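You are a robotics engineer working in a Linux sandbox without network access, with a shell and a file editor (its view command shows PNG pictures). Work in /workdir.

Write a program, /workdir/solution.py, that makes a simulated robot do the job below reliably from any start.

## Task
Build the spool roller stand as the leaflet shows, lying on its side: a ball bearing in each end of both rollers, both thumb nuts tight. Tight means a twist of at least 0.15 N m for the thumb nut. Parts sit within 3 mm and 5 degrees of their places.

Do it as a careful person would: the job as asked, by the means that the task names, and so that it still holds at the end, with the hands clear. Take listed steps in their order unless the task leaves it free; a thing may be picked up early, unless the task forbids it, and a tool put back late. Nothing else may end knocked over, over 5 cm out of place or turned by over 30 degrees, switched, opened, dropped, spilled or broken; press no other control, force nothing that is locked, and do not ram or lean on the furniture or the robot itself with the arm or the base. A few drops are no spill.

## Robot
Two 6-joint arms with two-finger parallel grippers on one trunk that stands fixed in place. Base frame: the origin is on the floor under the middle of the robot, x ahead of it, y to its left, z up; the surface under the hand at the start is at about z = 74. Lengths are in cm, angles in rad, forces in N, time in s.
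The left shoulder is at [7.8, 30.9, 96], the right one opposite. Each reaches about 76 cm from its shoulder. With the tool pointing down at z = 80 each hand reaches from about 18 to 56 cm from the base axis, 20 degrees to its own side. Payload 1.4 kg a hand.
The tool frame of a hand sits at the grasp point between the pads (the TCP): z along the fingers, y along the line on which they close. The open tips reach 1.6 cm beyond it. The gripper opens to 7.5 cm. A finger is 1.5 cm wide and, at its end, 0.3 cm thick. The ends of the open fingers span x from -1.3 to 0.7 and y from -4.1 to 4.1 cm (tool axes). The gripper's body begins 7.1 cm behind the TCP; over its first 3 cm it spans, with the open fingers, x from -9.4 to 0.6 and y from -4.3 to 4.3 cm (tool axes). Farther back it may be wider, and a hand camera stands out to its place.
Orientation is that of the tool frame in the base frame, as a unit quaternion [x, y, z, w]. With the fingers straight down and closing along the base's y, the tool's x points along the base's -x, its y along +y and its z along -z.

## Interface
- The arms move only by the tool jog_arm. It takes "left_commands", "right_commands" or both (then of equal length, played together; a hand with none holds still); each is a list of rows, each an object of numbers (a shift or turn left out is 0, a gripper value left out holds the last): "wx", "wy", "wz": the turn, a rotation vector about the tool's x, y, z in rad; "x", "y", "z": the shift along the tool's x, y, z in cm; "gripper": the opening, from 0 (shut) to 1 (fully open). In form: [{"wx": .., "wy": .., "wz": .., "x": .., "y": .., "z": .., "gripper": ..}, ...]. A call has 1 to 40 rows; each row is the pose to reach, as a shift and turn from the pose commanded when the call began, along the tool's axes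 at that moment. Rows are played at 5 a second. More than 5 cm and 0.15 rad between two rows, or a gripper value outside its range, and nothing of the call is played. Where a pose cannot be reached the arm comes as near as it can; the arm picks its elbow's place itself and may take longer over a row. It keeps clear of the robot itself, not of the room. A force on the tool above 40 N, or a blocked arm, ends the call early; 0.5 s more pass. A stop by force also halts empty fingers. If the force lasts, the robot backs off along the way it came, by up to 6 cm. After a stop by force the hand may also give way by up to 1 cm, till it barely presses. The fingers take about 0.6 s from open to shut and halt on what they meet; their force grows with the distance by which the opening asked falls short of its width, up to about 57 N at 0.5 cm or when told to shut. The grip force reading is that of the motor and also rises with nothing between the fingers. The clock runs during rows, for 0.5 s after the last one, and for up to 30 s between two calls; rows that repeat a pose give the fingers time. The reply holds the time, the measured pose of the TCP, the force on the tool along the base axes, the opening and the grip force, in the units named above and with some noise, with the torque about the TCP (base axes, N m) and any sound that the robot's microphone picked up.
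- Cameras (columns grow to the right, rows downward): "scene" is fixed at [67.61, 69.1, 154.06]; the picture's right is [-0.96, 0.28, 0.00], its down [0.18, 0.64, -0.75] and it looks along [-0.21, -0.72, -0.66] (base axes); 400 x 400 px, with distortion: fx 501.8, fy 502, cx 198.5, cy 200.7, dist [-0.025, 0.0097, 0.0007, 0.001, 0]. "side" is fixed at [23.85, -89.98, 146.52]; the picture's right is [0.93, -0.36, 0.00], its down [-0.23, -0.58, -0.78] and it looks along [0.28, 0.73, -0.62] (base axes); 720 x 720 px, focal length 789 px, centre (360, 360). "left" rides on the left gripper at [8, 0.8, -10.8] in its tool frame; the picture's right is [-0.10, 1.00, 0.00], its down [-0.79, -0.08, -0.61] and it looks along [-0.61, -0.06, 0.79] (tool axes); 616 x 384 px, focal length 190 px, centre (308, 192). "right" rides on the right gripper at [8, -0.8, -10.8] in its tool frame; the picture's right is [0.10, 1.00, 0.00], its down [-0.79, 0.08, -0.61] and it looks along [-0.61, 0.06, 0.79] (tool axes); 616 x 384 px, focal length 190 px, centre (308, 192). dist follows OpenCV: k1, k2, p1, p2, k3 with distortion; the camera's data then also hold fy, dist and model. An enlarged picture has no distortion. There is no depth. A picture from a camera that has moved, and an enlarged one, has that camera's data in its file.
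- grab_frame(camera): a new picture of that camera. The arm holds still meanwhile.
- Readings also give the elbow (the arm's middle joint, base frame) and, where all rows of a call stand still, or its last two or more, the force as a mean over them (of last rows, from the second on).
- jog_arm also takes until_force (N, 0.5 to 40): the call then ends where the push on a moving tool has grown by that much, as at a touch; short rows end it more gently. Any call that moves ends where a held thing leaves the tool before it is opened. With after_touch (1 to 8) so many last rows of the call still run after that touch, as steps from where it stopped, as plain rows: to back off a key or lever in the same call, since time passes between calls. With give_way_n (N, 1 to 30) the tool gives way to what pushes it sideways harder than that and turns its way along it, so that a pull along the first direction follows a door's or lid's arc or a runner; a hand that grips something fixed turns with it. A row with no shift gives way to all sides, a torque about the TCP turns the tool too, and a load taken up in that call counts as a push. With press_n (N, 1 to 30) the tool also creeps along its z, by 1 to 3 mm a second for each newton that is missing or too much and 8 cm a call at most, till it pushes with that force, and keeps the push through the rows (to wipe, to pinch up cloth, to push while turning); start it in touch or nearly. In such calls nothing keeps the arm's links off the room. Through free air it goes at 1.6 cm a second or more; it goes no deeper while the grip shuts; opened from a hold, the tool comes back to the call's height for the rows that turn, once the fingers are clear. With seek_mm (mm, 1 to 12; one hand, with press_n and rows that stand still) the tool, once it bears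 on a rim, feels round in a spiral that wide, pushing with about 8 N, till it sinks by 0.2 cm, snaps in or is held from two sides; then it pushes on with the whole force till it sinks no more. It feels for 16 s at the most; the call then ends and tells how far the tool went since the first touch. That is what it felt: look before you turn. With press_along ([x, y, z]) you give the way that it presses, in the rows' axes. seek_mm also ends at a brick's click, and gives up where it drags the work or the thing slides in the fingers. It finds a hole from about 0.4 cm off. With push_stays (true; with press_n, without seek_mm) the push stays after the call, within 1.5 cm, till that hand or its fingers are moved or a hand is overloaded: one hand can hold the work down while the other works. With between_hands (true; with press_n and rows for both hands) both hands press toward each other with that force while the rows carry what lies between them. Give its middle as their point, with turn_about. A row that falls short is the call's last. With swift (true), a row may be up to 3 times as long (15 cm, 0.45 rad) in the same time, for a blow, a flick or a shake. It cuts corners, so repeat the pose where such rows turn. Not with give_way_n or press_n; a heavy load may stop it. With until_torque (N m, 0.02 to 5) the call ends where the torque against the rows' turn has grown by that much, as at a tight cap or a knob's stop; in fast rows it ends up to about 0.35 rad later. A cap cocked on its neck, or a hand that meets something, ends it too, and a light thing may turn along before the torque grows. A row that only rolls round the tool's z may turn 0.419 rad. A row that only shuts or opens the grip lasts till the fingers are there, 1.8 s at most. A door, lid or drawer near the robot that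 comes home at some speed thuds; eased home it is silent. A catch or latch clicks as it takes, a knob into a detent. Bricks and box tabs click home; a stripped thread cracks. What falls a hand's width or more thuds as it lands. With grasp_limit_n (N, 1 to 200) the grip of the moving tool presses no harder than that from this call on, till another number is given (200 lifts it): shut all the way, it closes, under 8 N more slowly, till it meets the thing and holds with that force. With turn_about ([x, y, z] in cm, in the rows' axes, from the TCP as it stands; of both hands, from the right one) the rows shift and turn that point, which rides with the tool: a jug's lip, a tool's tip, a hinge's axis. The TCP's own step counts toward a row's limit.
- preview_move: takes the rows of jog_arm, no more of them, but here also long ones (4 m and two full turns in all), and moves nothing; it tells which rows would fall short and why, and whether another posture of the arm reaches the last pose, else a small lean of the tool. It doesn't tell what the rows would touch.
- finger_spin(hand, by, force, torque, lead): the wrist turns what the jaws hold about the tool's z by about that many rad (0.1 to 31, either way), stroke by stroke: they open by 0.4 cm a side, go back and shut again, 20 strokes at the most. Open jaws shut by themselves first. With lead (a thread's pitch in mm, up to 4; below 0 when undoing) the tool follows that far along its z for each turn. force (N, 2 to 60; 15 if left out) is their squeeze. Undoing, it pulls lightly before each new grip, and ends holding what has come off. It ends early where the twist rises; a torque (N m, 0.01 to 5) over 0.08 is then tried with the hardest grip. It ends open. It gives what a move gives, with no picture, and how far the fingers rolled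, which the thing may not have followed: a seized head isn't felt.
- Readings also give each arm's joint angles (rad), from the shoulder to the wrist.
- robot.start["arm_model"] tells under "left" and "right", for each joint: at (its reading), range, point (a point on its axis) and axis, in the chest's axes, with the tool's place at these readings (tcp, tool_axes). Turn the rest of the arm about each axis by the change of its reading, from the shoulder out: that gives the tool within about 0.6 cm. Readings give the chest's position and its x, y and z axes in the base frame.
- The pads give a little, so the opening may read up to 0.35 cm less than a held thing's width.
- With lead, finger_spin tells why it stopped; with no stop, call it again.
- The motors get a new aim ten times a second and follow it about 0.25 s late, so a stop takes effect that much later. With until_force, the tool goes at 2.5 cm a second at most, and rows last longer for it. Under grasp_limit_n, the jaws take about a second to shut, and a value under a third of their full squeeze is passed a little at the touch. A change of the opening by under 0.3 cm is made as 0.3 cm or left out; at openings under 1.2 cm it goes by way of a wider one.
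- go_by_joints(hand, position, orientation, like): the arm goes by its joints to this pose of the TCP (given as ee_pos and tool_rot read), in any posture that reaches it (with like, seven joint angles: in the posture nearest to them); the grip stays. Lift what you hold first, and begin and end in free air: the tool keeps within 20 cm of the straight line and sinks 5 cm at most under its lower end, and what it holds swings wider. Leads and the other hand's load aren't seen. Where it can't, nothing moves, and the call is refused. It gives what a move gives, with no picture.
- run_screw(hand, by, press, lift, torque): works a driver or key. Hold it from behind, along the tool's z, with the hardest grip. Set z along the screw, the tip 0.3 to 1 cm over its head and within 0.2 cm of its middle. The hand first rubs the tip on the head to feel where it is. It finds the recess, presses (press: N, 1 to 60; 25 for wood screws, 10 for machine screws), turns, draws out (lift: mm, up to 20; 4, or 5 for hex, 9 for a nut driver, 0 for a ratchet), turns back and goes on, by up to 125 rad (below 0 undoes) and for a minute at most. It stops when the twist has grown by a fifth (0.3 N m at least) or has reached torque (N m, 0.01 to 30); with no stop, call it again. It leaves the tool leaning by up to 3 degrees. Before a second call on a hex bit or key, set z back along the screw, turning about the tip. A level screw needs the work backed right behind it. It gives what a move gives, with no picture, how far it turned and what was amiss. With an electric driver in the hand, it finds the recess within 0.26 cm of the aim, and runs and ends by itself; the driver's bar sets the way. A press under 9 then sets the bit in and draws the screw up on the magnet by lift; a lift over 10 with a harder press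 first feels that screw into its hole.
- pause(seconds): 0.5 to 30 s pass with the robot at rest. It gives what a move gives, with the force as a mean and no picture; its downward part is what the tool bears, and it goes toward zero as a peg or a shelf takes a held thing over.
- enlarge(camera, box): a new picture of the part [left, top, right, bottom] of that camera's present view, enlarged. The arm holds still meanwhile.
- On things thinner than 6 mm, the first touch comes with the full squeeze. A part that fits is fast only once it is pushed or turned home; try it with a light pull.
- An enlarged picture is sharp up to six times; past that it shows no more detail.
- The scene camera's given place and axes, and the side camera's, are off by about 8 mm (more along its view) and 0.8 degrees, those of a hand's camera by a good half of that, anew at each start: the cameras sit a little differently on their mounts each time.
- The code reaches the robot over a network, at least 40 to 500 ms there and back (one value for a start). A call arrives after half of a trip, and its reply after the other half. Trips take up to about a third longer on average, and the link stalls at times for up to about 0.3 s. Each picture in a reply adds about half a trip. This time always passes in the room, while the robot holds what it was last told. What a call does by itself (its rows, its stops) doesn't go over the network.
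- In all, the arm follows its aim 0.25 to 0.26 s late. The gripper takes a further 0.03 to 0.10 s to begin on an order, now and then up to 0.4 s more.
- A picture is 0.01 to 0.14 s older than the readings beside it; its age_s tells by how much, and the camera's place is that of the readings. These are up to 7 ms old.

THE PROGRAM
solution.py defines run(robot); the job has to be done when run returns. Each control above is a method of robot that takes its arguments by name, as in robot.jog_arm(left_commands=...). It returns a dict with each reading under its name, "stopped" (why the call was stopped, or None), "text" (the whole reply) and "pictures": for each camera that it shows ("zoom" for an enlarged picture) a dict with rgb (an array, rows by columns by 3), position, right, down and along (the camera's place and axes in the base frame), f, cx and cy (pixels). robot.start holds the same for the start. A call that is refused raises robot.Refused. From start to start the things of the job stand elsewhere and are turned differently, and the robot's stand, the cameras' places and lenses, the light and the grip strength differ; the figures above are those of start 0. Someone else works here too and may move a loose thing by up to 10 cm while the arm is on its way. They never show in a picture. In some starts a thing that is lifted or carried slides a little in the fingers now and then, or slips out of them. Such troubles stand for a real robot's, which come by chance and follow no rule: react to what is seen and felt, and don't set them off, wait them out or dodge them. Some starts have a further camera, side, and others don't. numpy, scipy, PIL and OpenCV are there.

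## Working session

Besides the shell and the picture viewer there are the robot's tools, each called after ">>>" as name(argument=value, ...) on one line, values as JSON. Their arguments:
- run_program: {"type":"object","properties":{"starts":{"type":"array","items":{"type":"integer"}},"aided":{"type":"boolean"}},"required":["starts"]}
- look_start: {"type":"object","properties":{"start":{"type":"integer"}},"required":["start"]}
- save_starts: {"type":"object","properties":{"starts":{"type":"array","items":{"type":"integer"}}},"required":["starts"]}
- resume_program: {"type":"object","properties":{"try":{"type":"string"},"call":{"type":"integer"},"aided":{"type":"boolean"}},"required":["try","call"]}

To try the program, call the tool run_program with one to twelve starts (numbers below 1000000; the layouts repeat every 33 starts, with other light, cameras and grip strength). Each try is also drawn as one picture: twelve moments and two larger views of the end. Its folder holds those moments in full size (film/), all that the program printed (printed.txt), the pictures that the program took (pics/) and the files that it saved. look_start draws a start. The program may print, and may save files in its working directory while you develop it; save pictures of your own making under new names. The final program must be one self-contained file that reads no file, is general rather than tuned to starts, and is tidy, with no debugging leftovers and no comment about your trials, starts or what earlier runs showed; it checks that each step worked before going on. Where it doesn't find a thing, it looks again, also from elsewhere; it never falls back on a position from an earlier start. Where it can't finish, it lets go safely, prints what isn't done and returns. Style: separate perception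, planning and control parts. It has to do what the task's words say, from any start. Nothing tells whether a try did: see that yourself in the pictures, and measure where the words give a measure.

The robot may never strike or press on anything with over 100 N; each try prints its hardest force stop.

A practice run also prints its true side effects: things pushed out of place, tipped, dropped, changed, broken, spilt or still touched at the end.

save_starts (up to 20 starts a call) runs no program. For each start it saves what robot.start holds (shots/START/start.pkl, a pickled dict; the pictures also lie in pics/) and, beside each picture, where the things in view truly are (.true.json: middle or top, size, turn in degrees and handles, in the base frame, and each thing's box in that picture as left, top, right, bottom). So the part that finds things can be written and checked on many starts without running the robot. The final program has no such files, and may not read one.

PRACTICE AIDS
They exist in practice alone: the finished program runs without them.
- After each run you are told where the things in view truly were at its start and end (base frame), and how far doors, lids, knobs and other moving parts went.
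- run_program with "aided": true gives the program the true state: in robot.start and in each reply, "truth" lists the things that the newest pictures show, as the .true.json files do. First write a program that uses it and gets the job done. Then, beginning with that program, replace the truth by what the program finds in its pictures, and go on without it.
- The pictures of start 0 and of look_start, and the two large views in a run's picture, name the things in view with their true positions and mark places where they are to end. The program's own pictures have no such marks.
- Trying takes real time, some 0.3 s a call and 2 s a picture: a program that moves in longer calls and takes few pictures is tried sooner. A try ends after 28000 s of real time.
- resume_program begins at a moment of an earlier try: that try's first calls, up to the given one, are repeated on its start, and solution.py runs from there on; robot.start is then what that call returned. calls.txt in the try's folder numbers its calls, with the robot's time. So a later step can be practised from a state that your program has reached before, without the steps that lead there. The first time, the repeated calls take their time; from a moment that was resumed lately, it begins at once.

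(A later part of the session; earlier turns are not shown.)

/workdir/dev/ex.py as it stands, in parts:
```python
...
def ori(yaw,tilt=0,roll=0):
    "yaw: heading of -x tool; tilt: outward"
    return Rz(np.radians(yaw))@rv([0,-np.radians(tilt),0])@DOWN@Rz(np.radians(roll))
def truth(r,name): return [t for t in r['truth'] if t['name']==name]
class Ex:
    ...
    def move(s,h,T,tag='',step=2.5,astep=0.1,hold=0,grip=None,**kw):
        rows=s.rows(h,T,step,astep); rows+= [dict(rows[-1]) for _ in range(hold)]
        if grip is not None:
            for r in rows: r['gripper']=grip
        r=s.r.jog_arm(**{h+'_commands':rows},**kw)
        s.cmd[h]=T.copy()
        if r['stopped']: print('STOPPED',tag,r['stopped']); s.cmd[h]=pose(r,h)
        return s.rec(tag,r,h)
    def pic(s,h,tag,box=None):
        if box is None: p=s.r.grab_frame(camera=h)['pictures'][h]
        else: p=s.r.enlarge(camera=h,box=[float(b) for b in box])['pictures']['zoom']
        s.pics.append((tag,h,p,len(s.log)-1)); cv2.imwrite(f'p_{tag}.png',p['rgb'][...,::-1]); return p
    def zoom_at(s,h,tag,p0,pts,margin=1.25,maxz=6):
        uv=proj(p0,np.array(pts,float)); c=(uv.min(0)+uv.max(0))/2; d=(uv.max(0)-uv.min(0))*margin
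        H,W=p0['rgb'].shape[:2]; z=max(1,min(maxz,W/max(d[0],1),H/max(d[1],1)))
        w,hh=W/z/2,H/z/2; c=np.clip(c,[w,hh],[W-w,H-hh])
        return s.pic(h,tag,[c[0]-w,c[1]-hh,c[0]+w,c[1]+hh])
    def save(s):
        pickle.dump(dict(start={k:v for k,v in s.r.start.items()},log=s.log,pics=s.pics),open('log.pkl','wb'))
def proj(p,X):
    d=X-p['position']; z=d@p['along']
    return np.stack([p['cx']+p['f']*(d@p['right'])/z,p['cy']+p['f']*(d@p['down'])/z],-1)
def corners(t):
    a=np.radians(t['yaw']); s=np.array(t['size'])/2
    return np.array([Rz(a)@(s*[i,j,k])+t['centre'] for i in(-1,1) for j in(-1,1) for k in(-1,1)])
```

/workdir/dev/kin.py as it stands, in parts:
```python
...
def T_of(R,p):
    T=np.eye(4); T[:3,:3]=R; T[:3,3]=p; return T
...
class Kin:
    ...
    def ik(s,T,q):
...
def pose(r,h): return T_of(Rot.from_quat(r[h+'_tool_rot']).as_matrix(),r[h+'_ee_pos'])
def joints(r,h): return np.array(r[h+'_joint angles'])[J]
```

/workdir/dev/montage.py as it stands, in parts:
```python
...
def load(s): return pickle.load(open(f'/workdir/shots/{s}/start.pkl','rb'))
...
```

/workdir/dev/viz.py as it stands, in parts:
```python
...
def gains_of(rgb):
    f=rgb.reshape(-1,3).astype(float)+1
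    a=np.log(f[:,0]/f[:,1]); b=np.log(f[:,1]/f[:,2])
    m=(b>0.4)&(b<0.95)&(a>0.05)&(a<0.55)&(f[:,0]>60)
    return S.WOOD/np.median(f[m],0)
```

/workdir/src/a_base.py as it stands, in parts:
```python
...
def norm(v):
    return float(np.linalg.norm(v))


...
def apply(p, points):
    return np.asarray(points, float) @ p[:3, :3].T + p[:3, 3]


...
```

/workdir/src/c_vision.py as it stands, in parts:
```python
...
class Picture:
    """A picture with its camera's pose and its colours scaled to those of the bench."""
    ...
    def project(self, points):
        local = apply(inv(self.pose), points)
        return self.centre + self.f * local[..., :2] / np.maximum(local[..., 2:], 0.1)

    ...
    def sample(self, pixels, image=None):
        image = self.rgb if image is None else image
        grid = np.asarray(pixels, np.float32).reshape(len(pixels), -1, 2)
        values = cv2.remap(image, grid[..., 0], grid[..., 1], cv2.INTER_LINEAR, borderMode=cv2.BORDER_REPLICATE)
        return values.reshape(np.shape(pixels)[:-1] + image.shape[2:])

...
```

View /workdir/view/a.png

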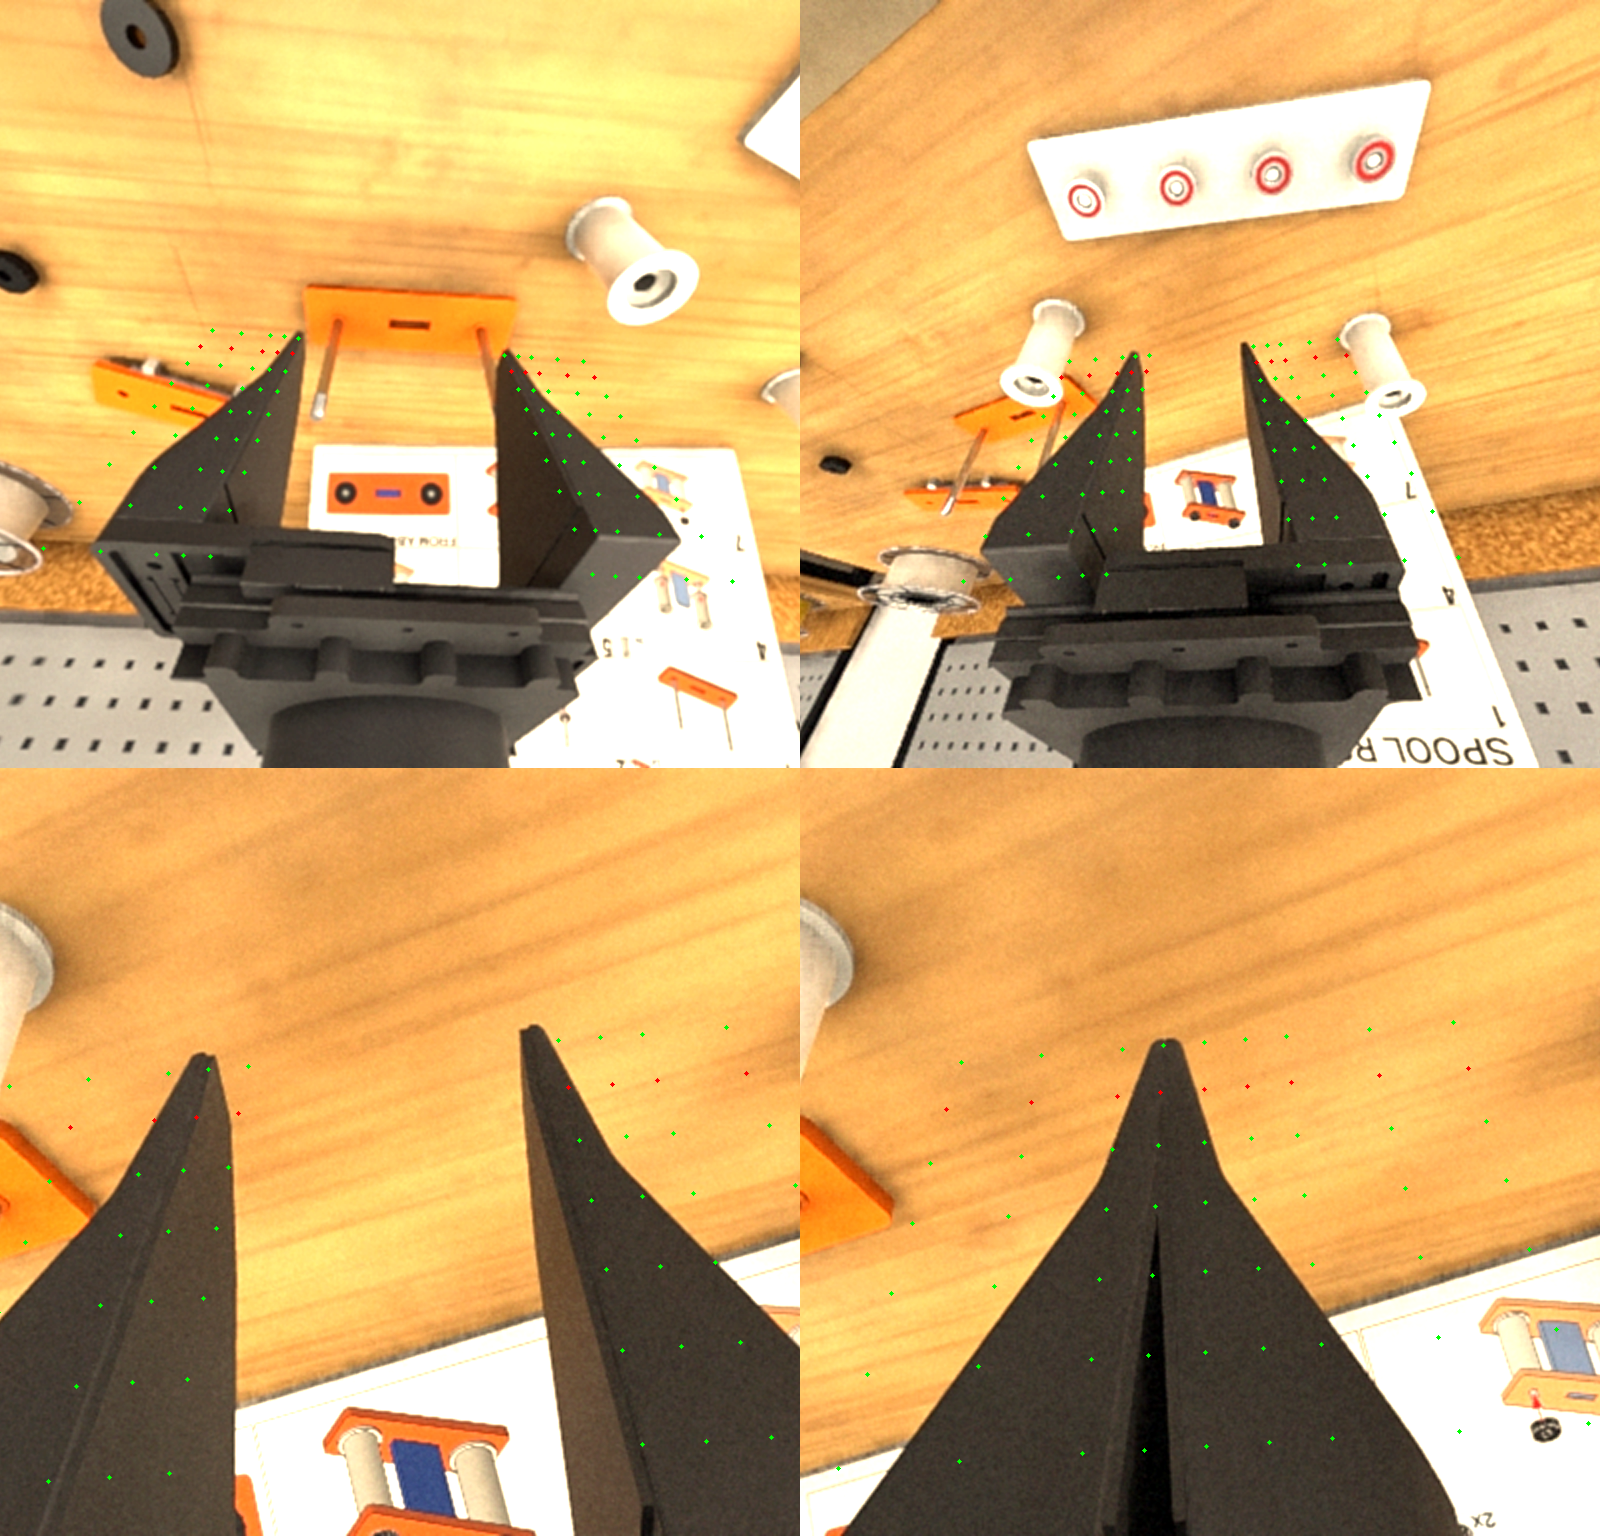

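View /workdir/view/b.png

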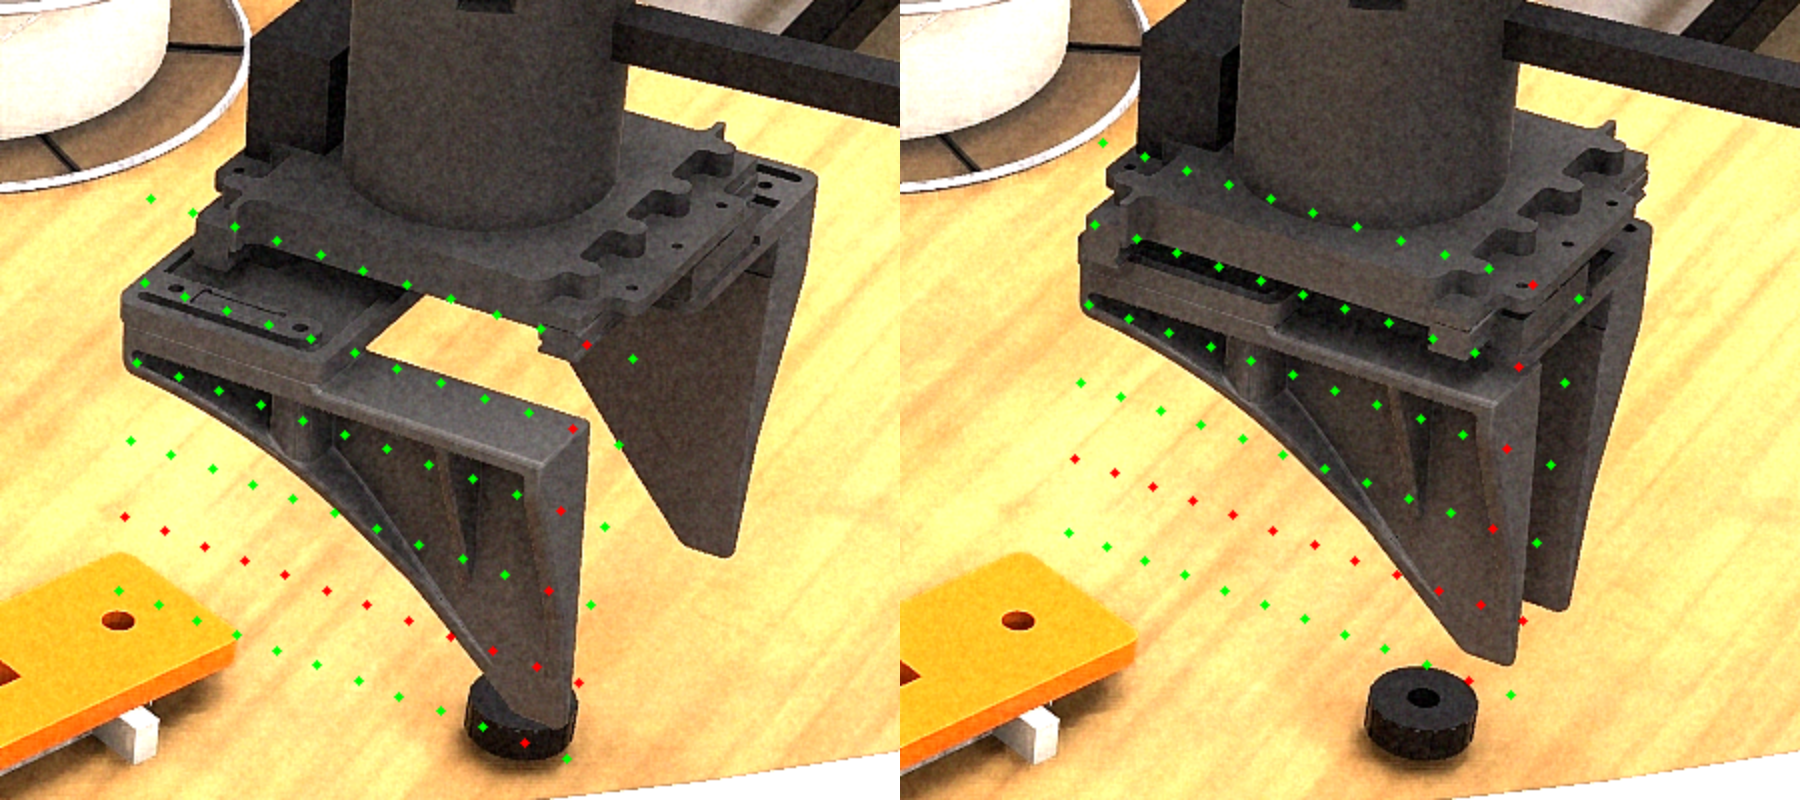

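```bash
cd /workdir; cat > dev/t2.py <<'EOF'
import sys,pickle; sys.path.insert(0,'/workdir/dev')
import numpy as np, cv2, sol as S, viz, time
from kin import pose as rpose
np.set_printoptions(precision=2,suppress=True,linewidth=200)
D=pickle.load(open('/workdir/runs/005_start4/log.pkl','rb'))
G={h:viz.gains_of(D['start']['pictures'][h]['rgb']) for h in S.HANDS}
ims=[]
for tag,h,p,i in D['pics']:
    if tag not in('gz0.0','gz0.5','gz0.3','g0.5','g0.3','g0.0','wbearing','wroller'): continue
    P=S.Picture(p,G[h]); r=D['log'][i][3]; T=rpose(r,h); w=r[h+'_width']
    M=S.inv(rpose(D['start'],h))@S.Picture(D['start']['pictures'][h],G[h]).pose
    T=P.pose@S.inv(M)
    ys=np.arange(-6,6,.02)
    for z in (0.5,-1):
        pts=np.array([[0.3,y,z] for y in ys]); v=P.sample(P.project(S.apply(T,pts)))[:,0]
        d=np.diff((v<0.45).astype(int)); print(tag,w,z,ys[1:][d!=0],end=' | ')
    print(p['age_s'])
EOF
python3 dev/t2.py
```

```text
wbearing 7.5 0.5 [-4.78 -3.92 -0.6  -0.48  0.7   0.78  3.16  3.78] | wbearing 7.5 -1 [-5.04 -3.5   2.92  4.04] | 0.026
wroller 7.5 0.5 [-4.78 -3.98 -0.    0.12  3.14  3.82] | wroller 7.5 -1 [-5.28 -3.54  2.92  4.06] | 0.028
g0.5 3.8 0.5 [-2.88 -2.22  1.42  1.88] | g0.5 3.8 -1 [-3.16 -1.94  1.36  2.16] | 0.034
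gz0.5 3.8 0.5 [-2.92 -2.18  1.4   1.92] | gz0.5 3.8 -1 [-3.2  -1.92  1.32  2.18] | 0.044
g0.3 2.3 0.5 [-2.16 -1.5   0.7   1.14] | g0.3 2.3 -1 [-2.4  -1.3   0.72  1.4 ] | 0.038
gz0.3 2.3 0.5 [-2.16 -1.48  0.68  1.16  5.16  5.18] | gz0.3 2.3 -1 [-3.64 -3.54 -2.42 -1.28  0.68  1.42] | 0.038
g0.0 0.0 0.5 [-0.84 -0.18] | g0.0 0.0 -1 [-1.1  0.1] | 0.041
gz0.0 0.0 0.5 [-0.86 -0.14] | gz0.0 0.0 -1 [-1.14  0.12] | 0.041
```

```bash
cd /workdir; cat > solution.py <<'EOF'
import sys; sys.path.insert(0,'/workdir/dev')
from ex import *
def run(robot):
    E=Ex(robot); st=robot.start
    rng=np.random.default_rng(1)
    ax=truth(st,'axle plate')[0]
    for h,sg,o in (('right',-1,'left'),('left',1,'right')):
        E.move(o,T_of(ori(-sg*20,10),[28,-sg*44,97]),step=4,astep=.14)
        K=Kin(st,h); k=0
        E.move(h,T_of(ori(0,10),[33,sg*25,92]),step=4,astep=.14,hold=3)
        for g in (1,0.6,0.3,0,1):
            E.move(h,E.cmd[h],grip=g,hold=4); E.pic(h,f'{h}_f{g}',[308-77,185-48,308+77,185+48])
        while k<16:
            pos=np.array([rng.uniform(28,48),sg*rng.uniform(-5,35),rng.uniform(88,95)])
            rad=np.degrees(np.arctan2(pos[1]-sg*30,pos[0]-6))
            T=T_of(ori(rad+rng.uniform(-60,60),rng.uniform(-5,25)),pos)
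            q,e=K.ik(T,joints(E.last,h))
            if e>1e-2 or (q<K.rng[:,0]+.08).any() or (q>K.rng[:,1]-.08).any() or q[2]<.5: continue
            if np.linalg.norm(Rot.from_matrix(T[:3,:3]@E.cmd[h][:3,:3].T).as_rotvec())>2: continue
            E.move(h,T,step=4,astep=.14,hold=4)
            p=E.pic(h,f'{h}_w{k}')
            uv=proj(p,np.array(ax['centre']))
            if 100<uv[0]<500 and 40<uv[1]<200: E.zoom_at(h,f'{h}_ax{k}',p,corners(ax),1.4)
            if k%4==3:
                for j,d in enumerate([[0,0,1],[0,0,0],[0,0,-1],[0,0,0]]):
                    T2=T.copy(); T2[:3,3]+=np.array(d)*1.5+d[2]*np.array([-1,1,0]); E.move(h,T2,hold=4)
                    if not d[2]: E.pic(h,f'{h}_w{k}_{j}')
            k+=1
    E.save()
EOF
```

```text
(no output)
```

>>> run_program(starts=[1,3,19], aided=true)

```text
start 1: the program ran to its end; ended at 198 s after 156 calls; force stops 0; side effects: none; picture: runs/007_start1/film.png
truly, at the start (base frame, cm): axle plate middle [45.8, -1.2, 79.0], turned 13.0 degrees; ball bearing middle [32.3, 25.4, 75.9], turned -72.0 degrees; flanged roller middle [48.7, 15.5, 77.7], turned -127.0 degrees; ball bearing middle [35.5, 15.5, 75.9], turned -72.0 degrees; ball bearing middle [33.9, 20.5, 75.9], turned -72.0 degrees; flanged roller middle [57.1, 20.7, 77.7], turned -55.0 degrees; ball bearing middle [37.1, 10.6, 75.9], turned -72.0 degrees; cross brace middle [41.7, -41.1, 79.0], turned -100.0 degrees; side plate middle [43.8, -15.6, 75.6], turned -88.0 degrees; thumb nut middle [53.2, -10.9, 74.7], turned -5.0 degrees; thumb nut middle [27.9, -13.6, 74.7], turned 0.0 degrees; peg board middle [34.7, 18.0, 75.1], turned -72.0 degrees; plate rest middle [43.8, -15.6, 74.6], turned -88.0 degrees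; brace holder middle [41.7, -41.1, 74.6], turned -100.0 degrees
truly, at the end (base frame, cm): axle plate middle [45.8, -1.2, 79.0], turned 13.0 degrees; ball bearing middle [32.3, 25.4, 75.9], turned -72.0 degrees; flanged roller middle [48.7, 15.5, 77.7], turned -127.0 degrees; ball bearing middle [35.5, 15.5, 75.9], turned -72.0 degrees; ball bearing middle [33.9, 20.5, 75.9], turned -72.0 degrees; flanged roller middle [57.1, 20.7, 77.7], turned -55.0 degrees; ball bearing middle [37.1, 10.6, 75.9], turned -72.0 degrees; cross brace middle [41.7, -41.1, 79.0], turned -100.0 degrees; side plate middle [43.8, -15.6, 75.6], turned -88.0 degrees; thumb nut middle [53.2, -10.9, 74.7], turned -5.0 degrees; thumb nut middle [27.9, -13.6, 74.7], turned 0.0 degrees; peg board middle [34.7, 18.0, 75.1], turned -72.0 degrees; brace holder middle [41.7, -41.1, 74.6], turned -100.0 degrees; plate rest middle [43.8, -15.6, 74.6], turned -88.0 degrees; leaflet middle [72.7, -3.0, 87.3], turned -87.0 degrees

start 3: the program ran to its end; ended at 237 s after 152 calls; force stops 0; side effects: none; picture: runs/007_start3/film.png
truly, at the start (base frame, cm): axle plate middle [53.2, 7.8, 79.0], turned 81.0 degrees; ball bearing middle [47.6, 35.5, 75.9], turned -58.0 degrees; flanged roller middle [38.9, 28.8, 77.7], turned -164.0 degrees; ball bearing middle [53.1, 26.7, 75.9], turned -58.0 degrees; ball bearing middle [50.4, 31.1, 75.9], turned -58.0 degrees; flanged roller middle [39.5, 44.9, 77.7], turned 55.0 degrees; ball bearing middle [55.9, 22.3, 75.9], turned -58.0 degrees; cross brace middle [40.3, -16.7, 79.0], turned -87.0 degrees; side plate middle [51.0, -10.0, 75.6], turned -109.0 degrees; thumb nut middle [62.2, -8.2, 74.7], turned -56.0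 degrees; thumb nut middle [38.4, 9.9, 74.7], turned 40.0 degrees; peg board middle [51.7, 28.9, 75.1], turned -58.0 degrees; brace holder middle [40.3, -16.7, 74.6], turned -87.0 degrees; plate rest middle [51.0, -10.0, 74.6], turned -109.0 degrees
truly, at the end (base frame, cm): axle plate middle [53.2, 7.8, 79.0], turned 81.0 degrees; ball bearing middle [47.6, 35.5, 75.9], turned -58.0 degrees; flanged roller middle [38.9, 28.8, 77.7], turned -164.0 degrees; ball bearing middle [53.1, 26.7, 75.9], turned -58.0 degrees; ball bearing middle [50.4, 31.1, 75.9], turned -58.0 degrees; flanged roller middle [39.5, 44.9, 77.7], turned 55.0 degrees; ball bearing middle [55.9, 22.3, 75.9], turned -58.0 degrees; cross brace middle [40.3, -16.7, 79.0], turned -87.0 degrees; side plate middle [51.0, -10.0, 75.6], turned -109.0 degrees; thumb nut middle [62.2, -8.2, 74.7], turned -56.0 degrees; thumb nut middle [38.4, 9.9, 74.7], turned 40.0 degrees; plate rest middle [51.0, -10.0, 74.6], turned -109.0 degrees; peg board middle [51.7, 28.9, 75.1], turned -58.0 degrees; brace holder middle [40.3, -16.7, 74.6], turned -87.0 degrees; leaflet middle [80.6, 5.2, 87.3], turned -99.0 degrees

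start 19: the program ran to its end; ended at 175 s after 150 calls; force stops 0; side effects: none; picture: runs/007_start19/film.png
truly, at the start (base frame, cm): axle plate middle [59.9, -3.0, 79.0], turned 40.0 degrees; ball bearing middle [40.7, 19.7, 75.9], turned -76.0 degrees; flanged roller middle [55.5, 13.1, 77.7], turned 21.0 degrees; ball bearing middle [43.3, 9.7, 75.9], turned -76.0 degrees; ball bearing middle [42.0, 14.7, 75.9], turned -76.0 degrees; flanged roller middle [50.8, 33.7, 77.7], turned -50.0 degrees; ball bearing middle [44.6, 4.6, 75.9], turned -76.0 degrees; cross brace middle [36.7, -40.6, 79.0], turned -98.0 degrees; side plate middle [53.1, -25.9, 75.6], turned -100.0 degrees; thumb nut middle [37.1, -18.8, 74.7], turned -174.0 degrees; thumb nut middle [42.4, -15.2, 74.7], turned 92.0 degrees; peg board middle [42.6, 12.2, 75.1], turned -76.0 degrees; plate rest middle [53.1, -25.9, 74.6], turned -100.0 degrees; brace holder middle [36.7, -40.6, 74.6], turned -98.0 degrees
truly, at the end (base frame, cm): axle plate middle [59.9, -3.0, 79.0], turned 40.0 degrees; ball bearing middle [40.7, 19.7, 75.9], turned -76.0 degrees; flanged roller middle [55.5, 13.1, 77.7], turned 21.0 degrees; ball bearing middle [43.3, 9.7, 75.9], turned -76.0 degrees; ball bearing middle [42.0, 14.7, 75.9], turned -76.0 degrees; flanged roller middle [50.8, 33.7, 77.7], turned -50.0 degrees; ball bearing middle [44.6, 4.6, 75.9], turned -76.0 degrees; cross brace middle [36.7, -40.6, 79.0], turned -98.0 degrees; side plate middle [53.1, -25.9, 75.6], turned -100.0 degrees; thumb nut middle [37.1, -18.8, 74.7], turned -174.0 degrees; thumb nut middle [42.4, -15.2, 74.7], turned 92.0 degrees; peg board middle [42.6, 12.2, 75.1], turned -76.0 degrees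; brace holder middle [36.7, -40.6, 74.6], turned -98.0 degrees; plate rest middle [53.1, -25.9, 74.6], turned -100.0 degrees
```

```bash
cd /workdir; ls runs; cat runs/00[789]*/printed.txt
```

```text
003_start0
004_start4
005_start4
006_start4
007_start1
007_start19
007_start3
```

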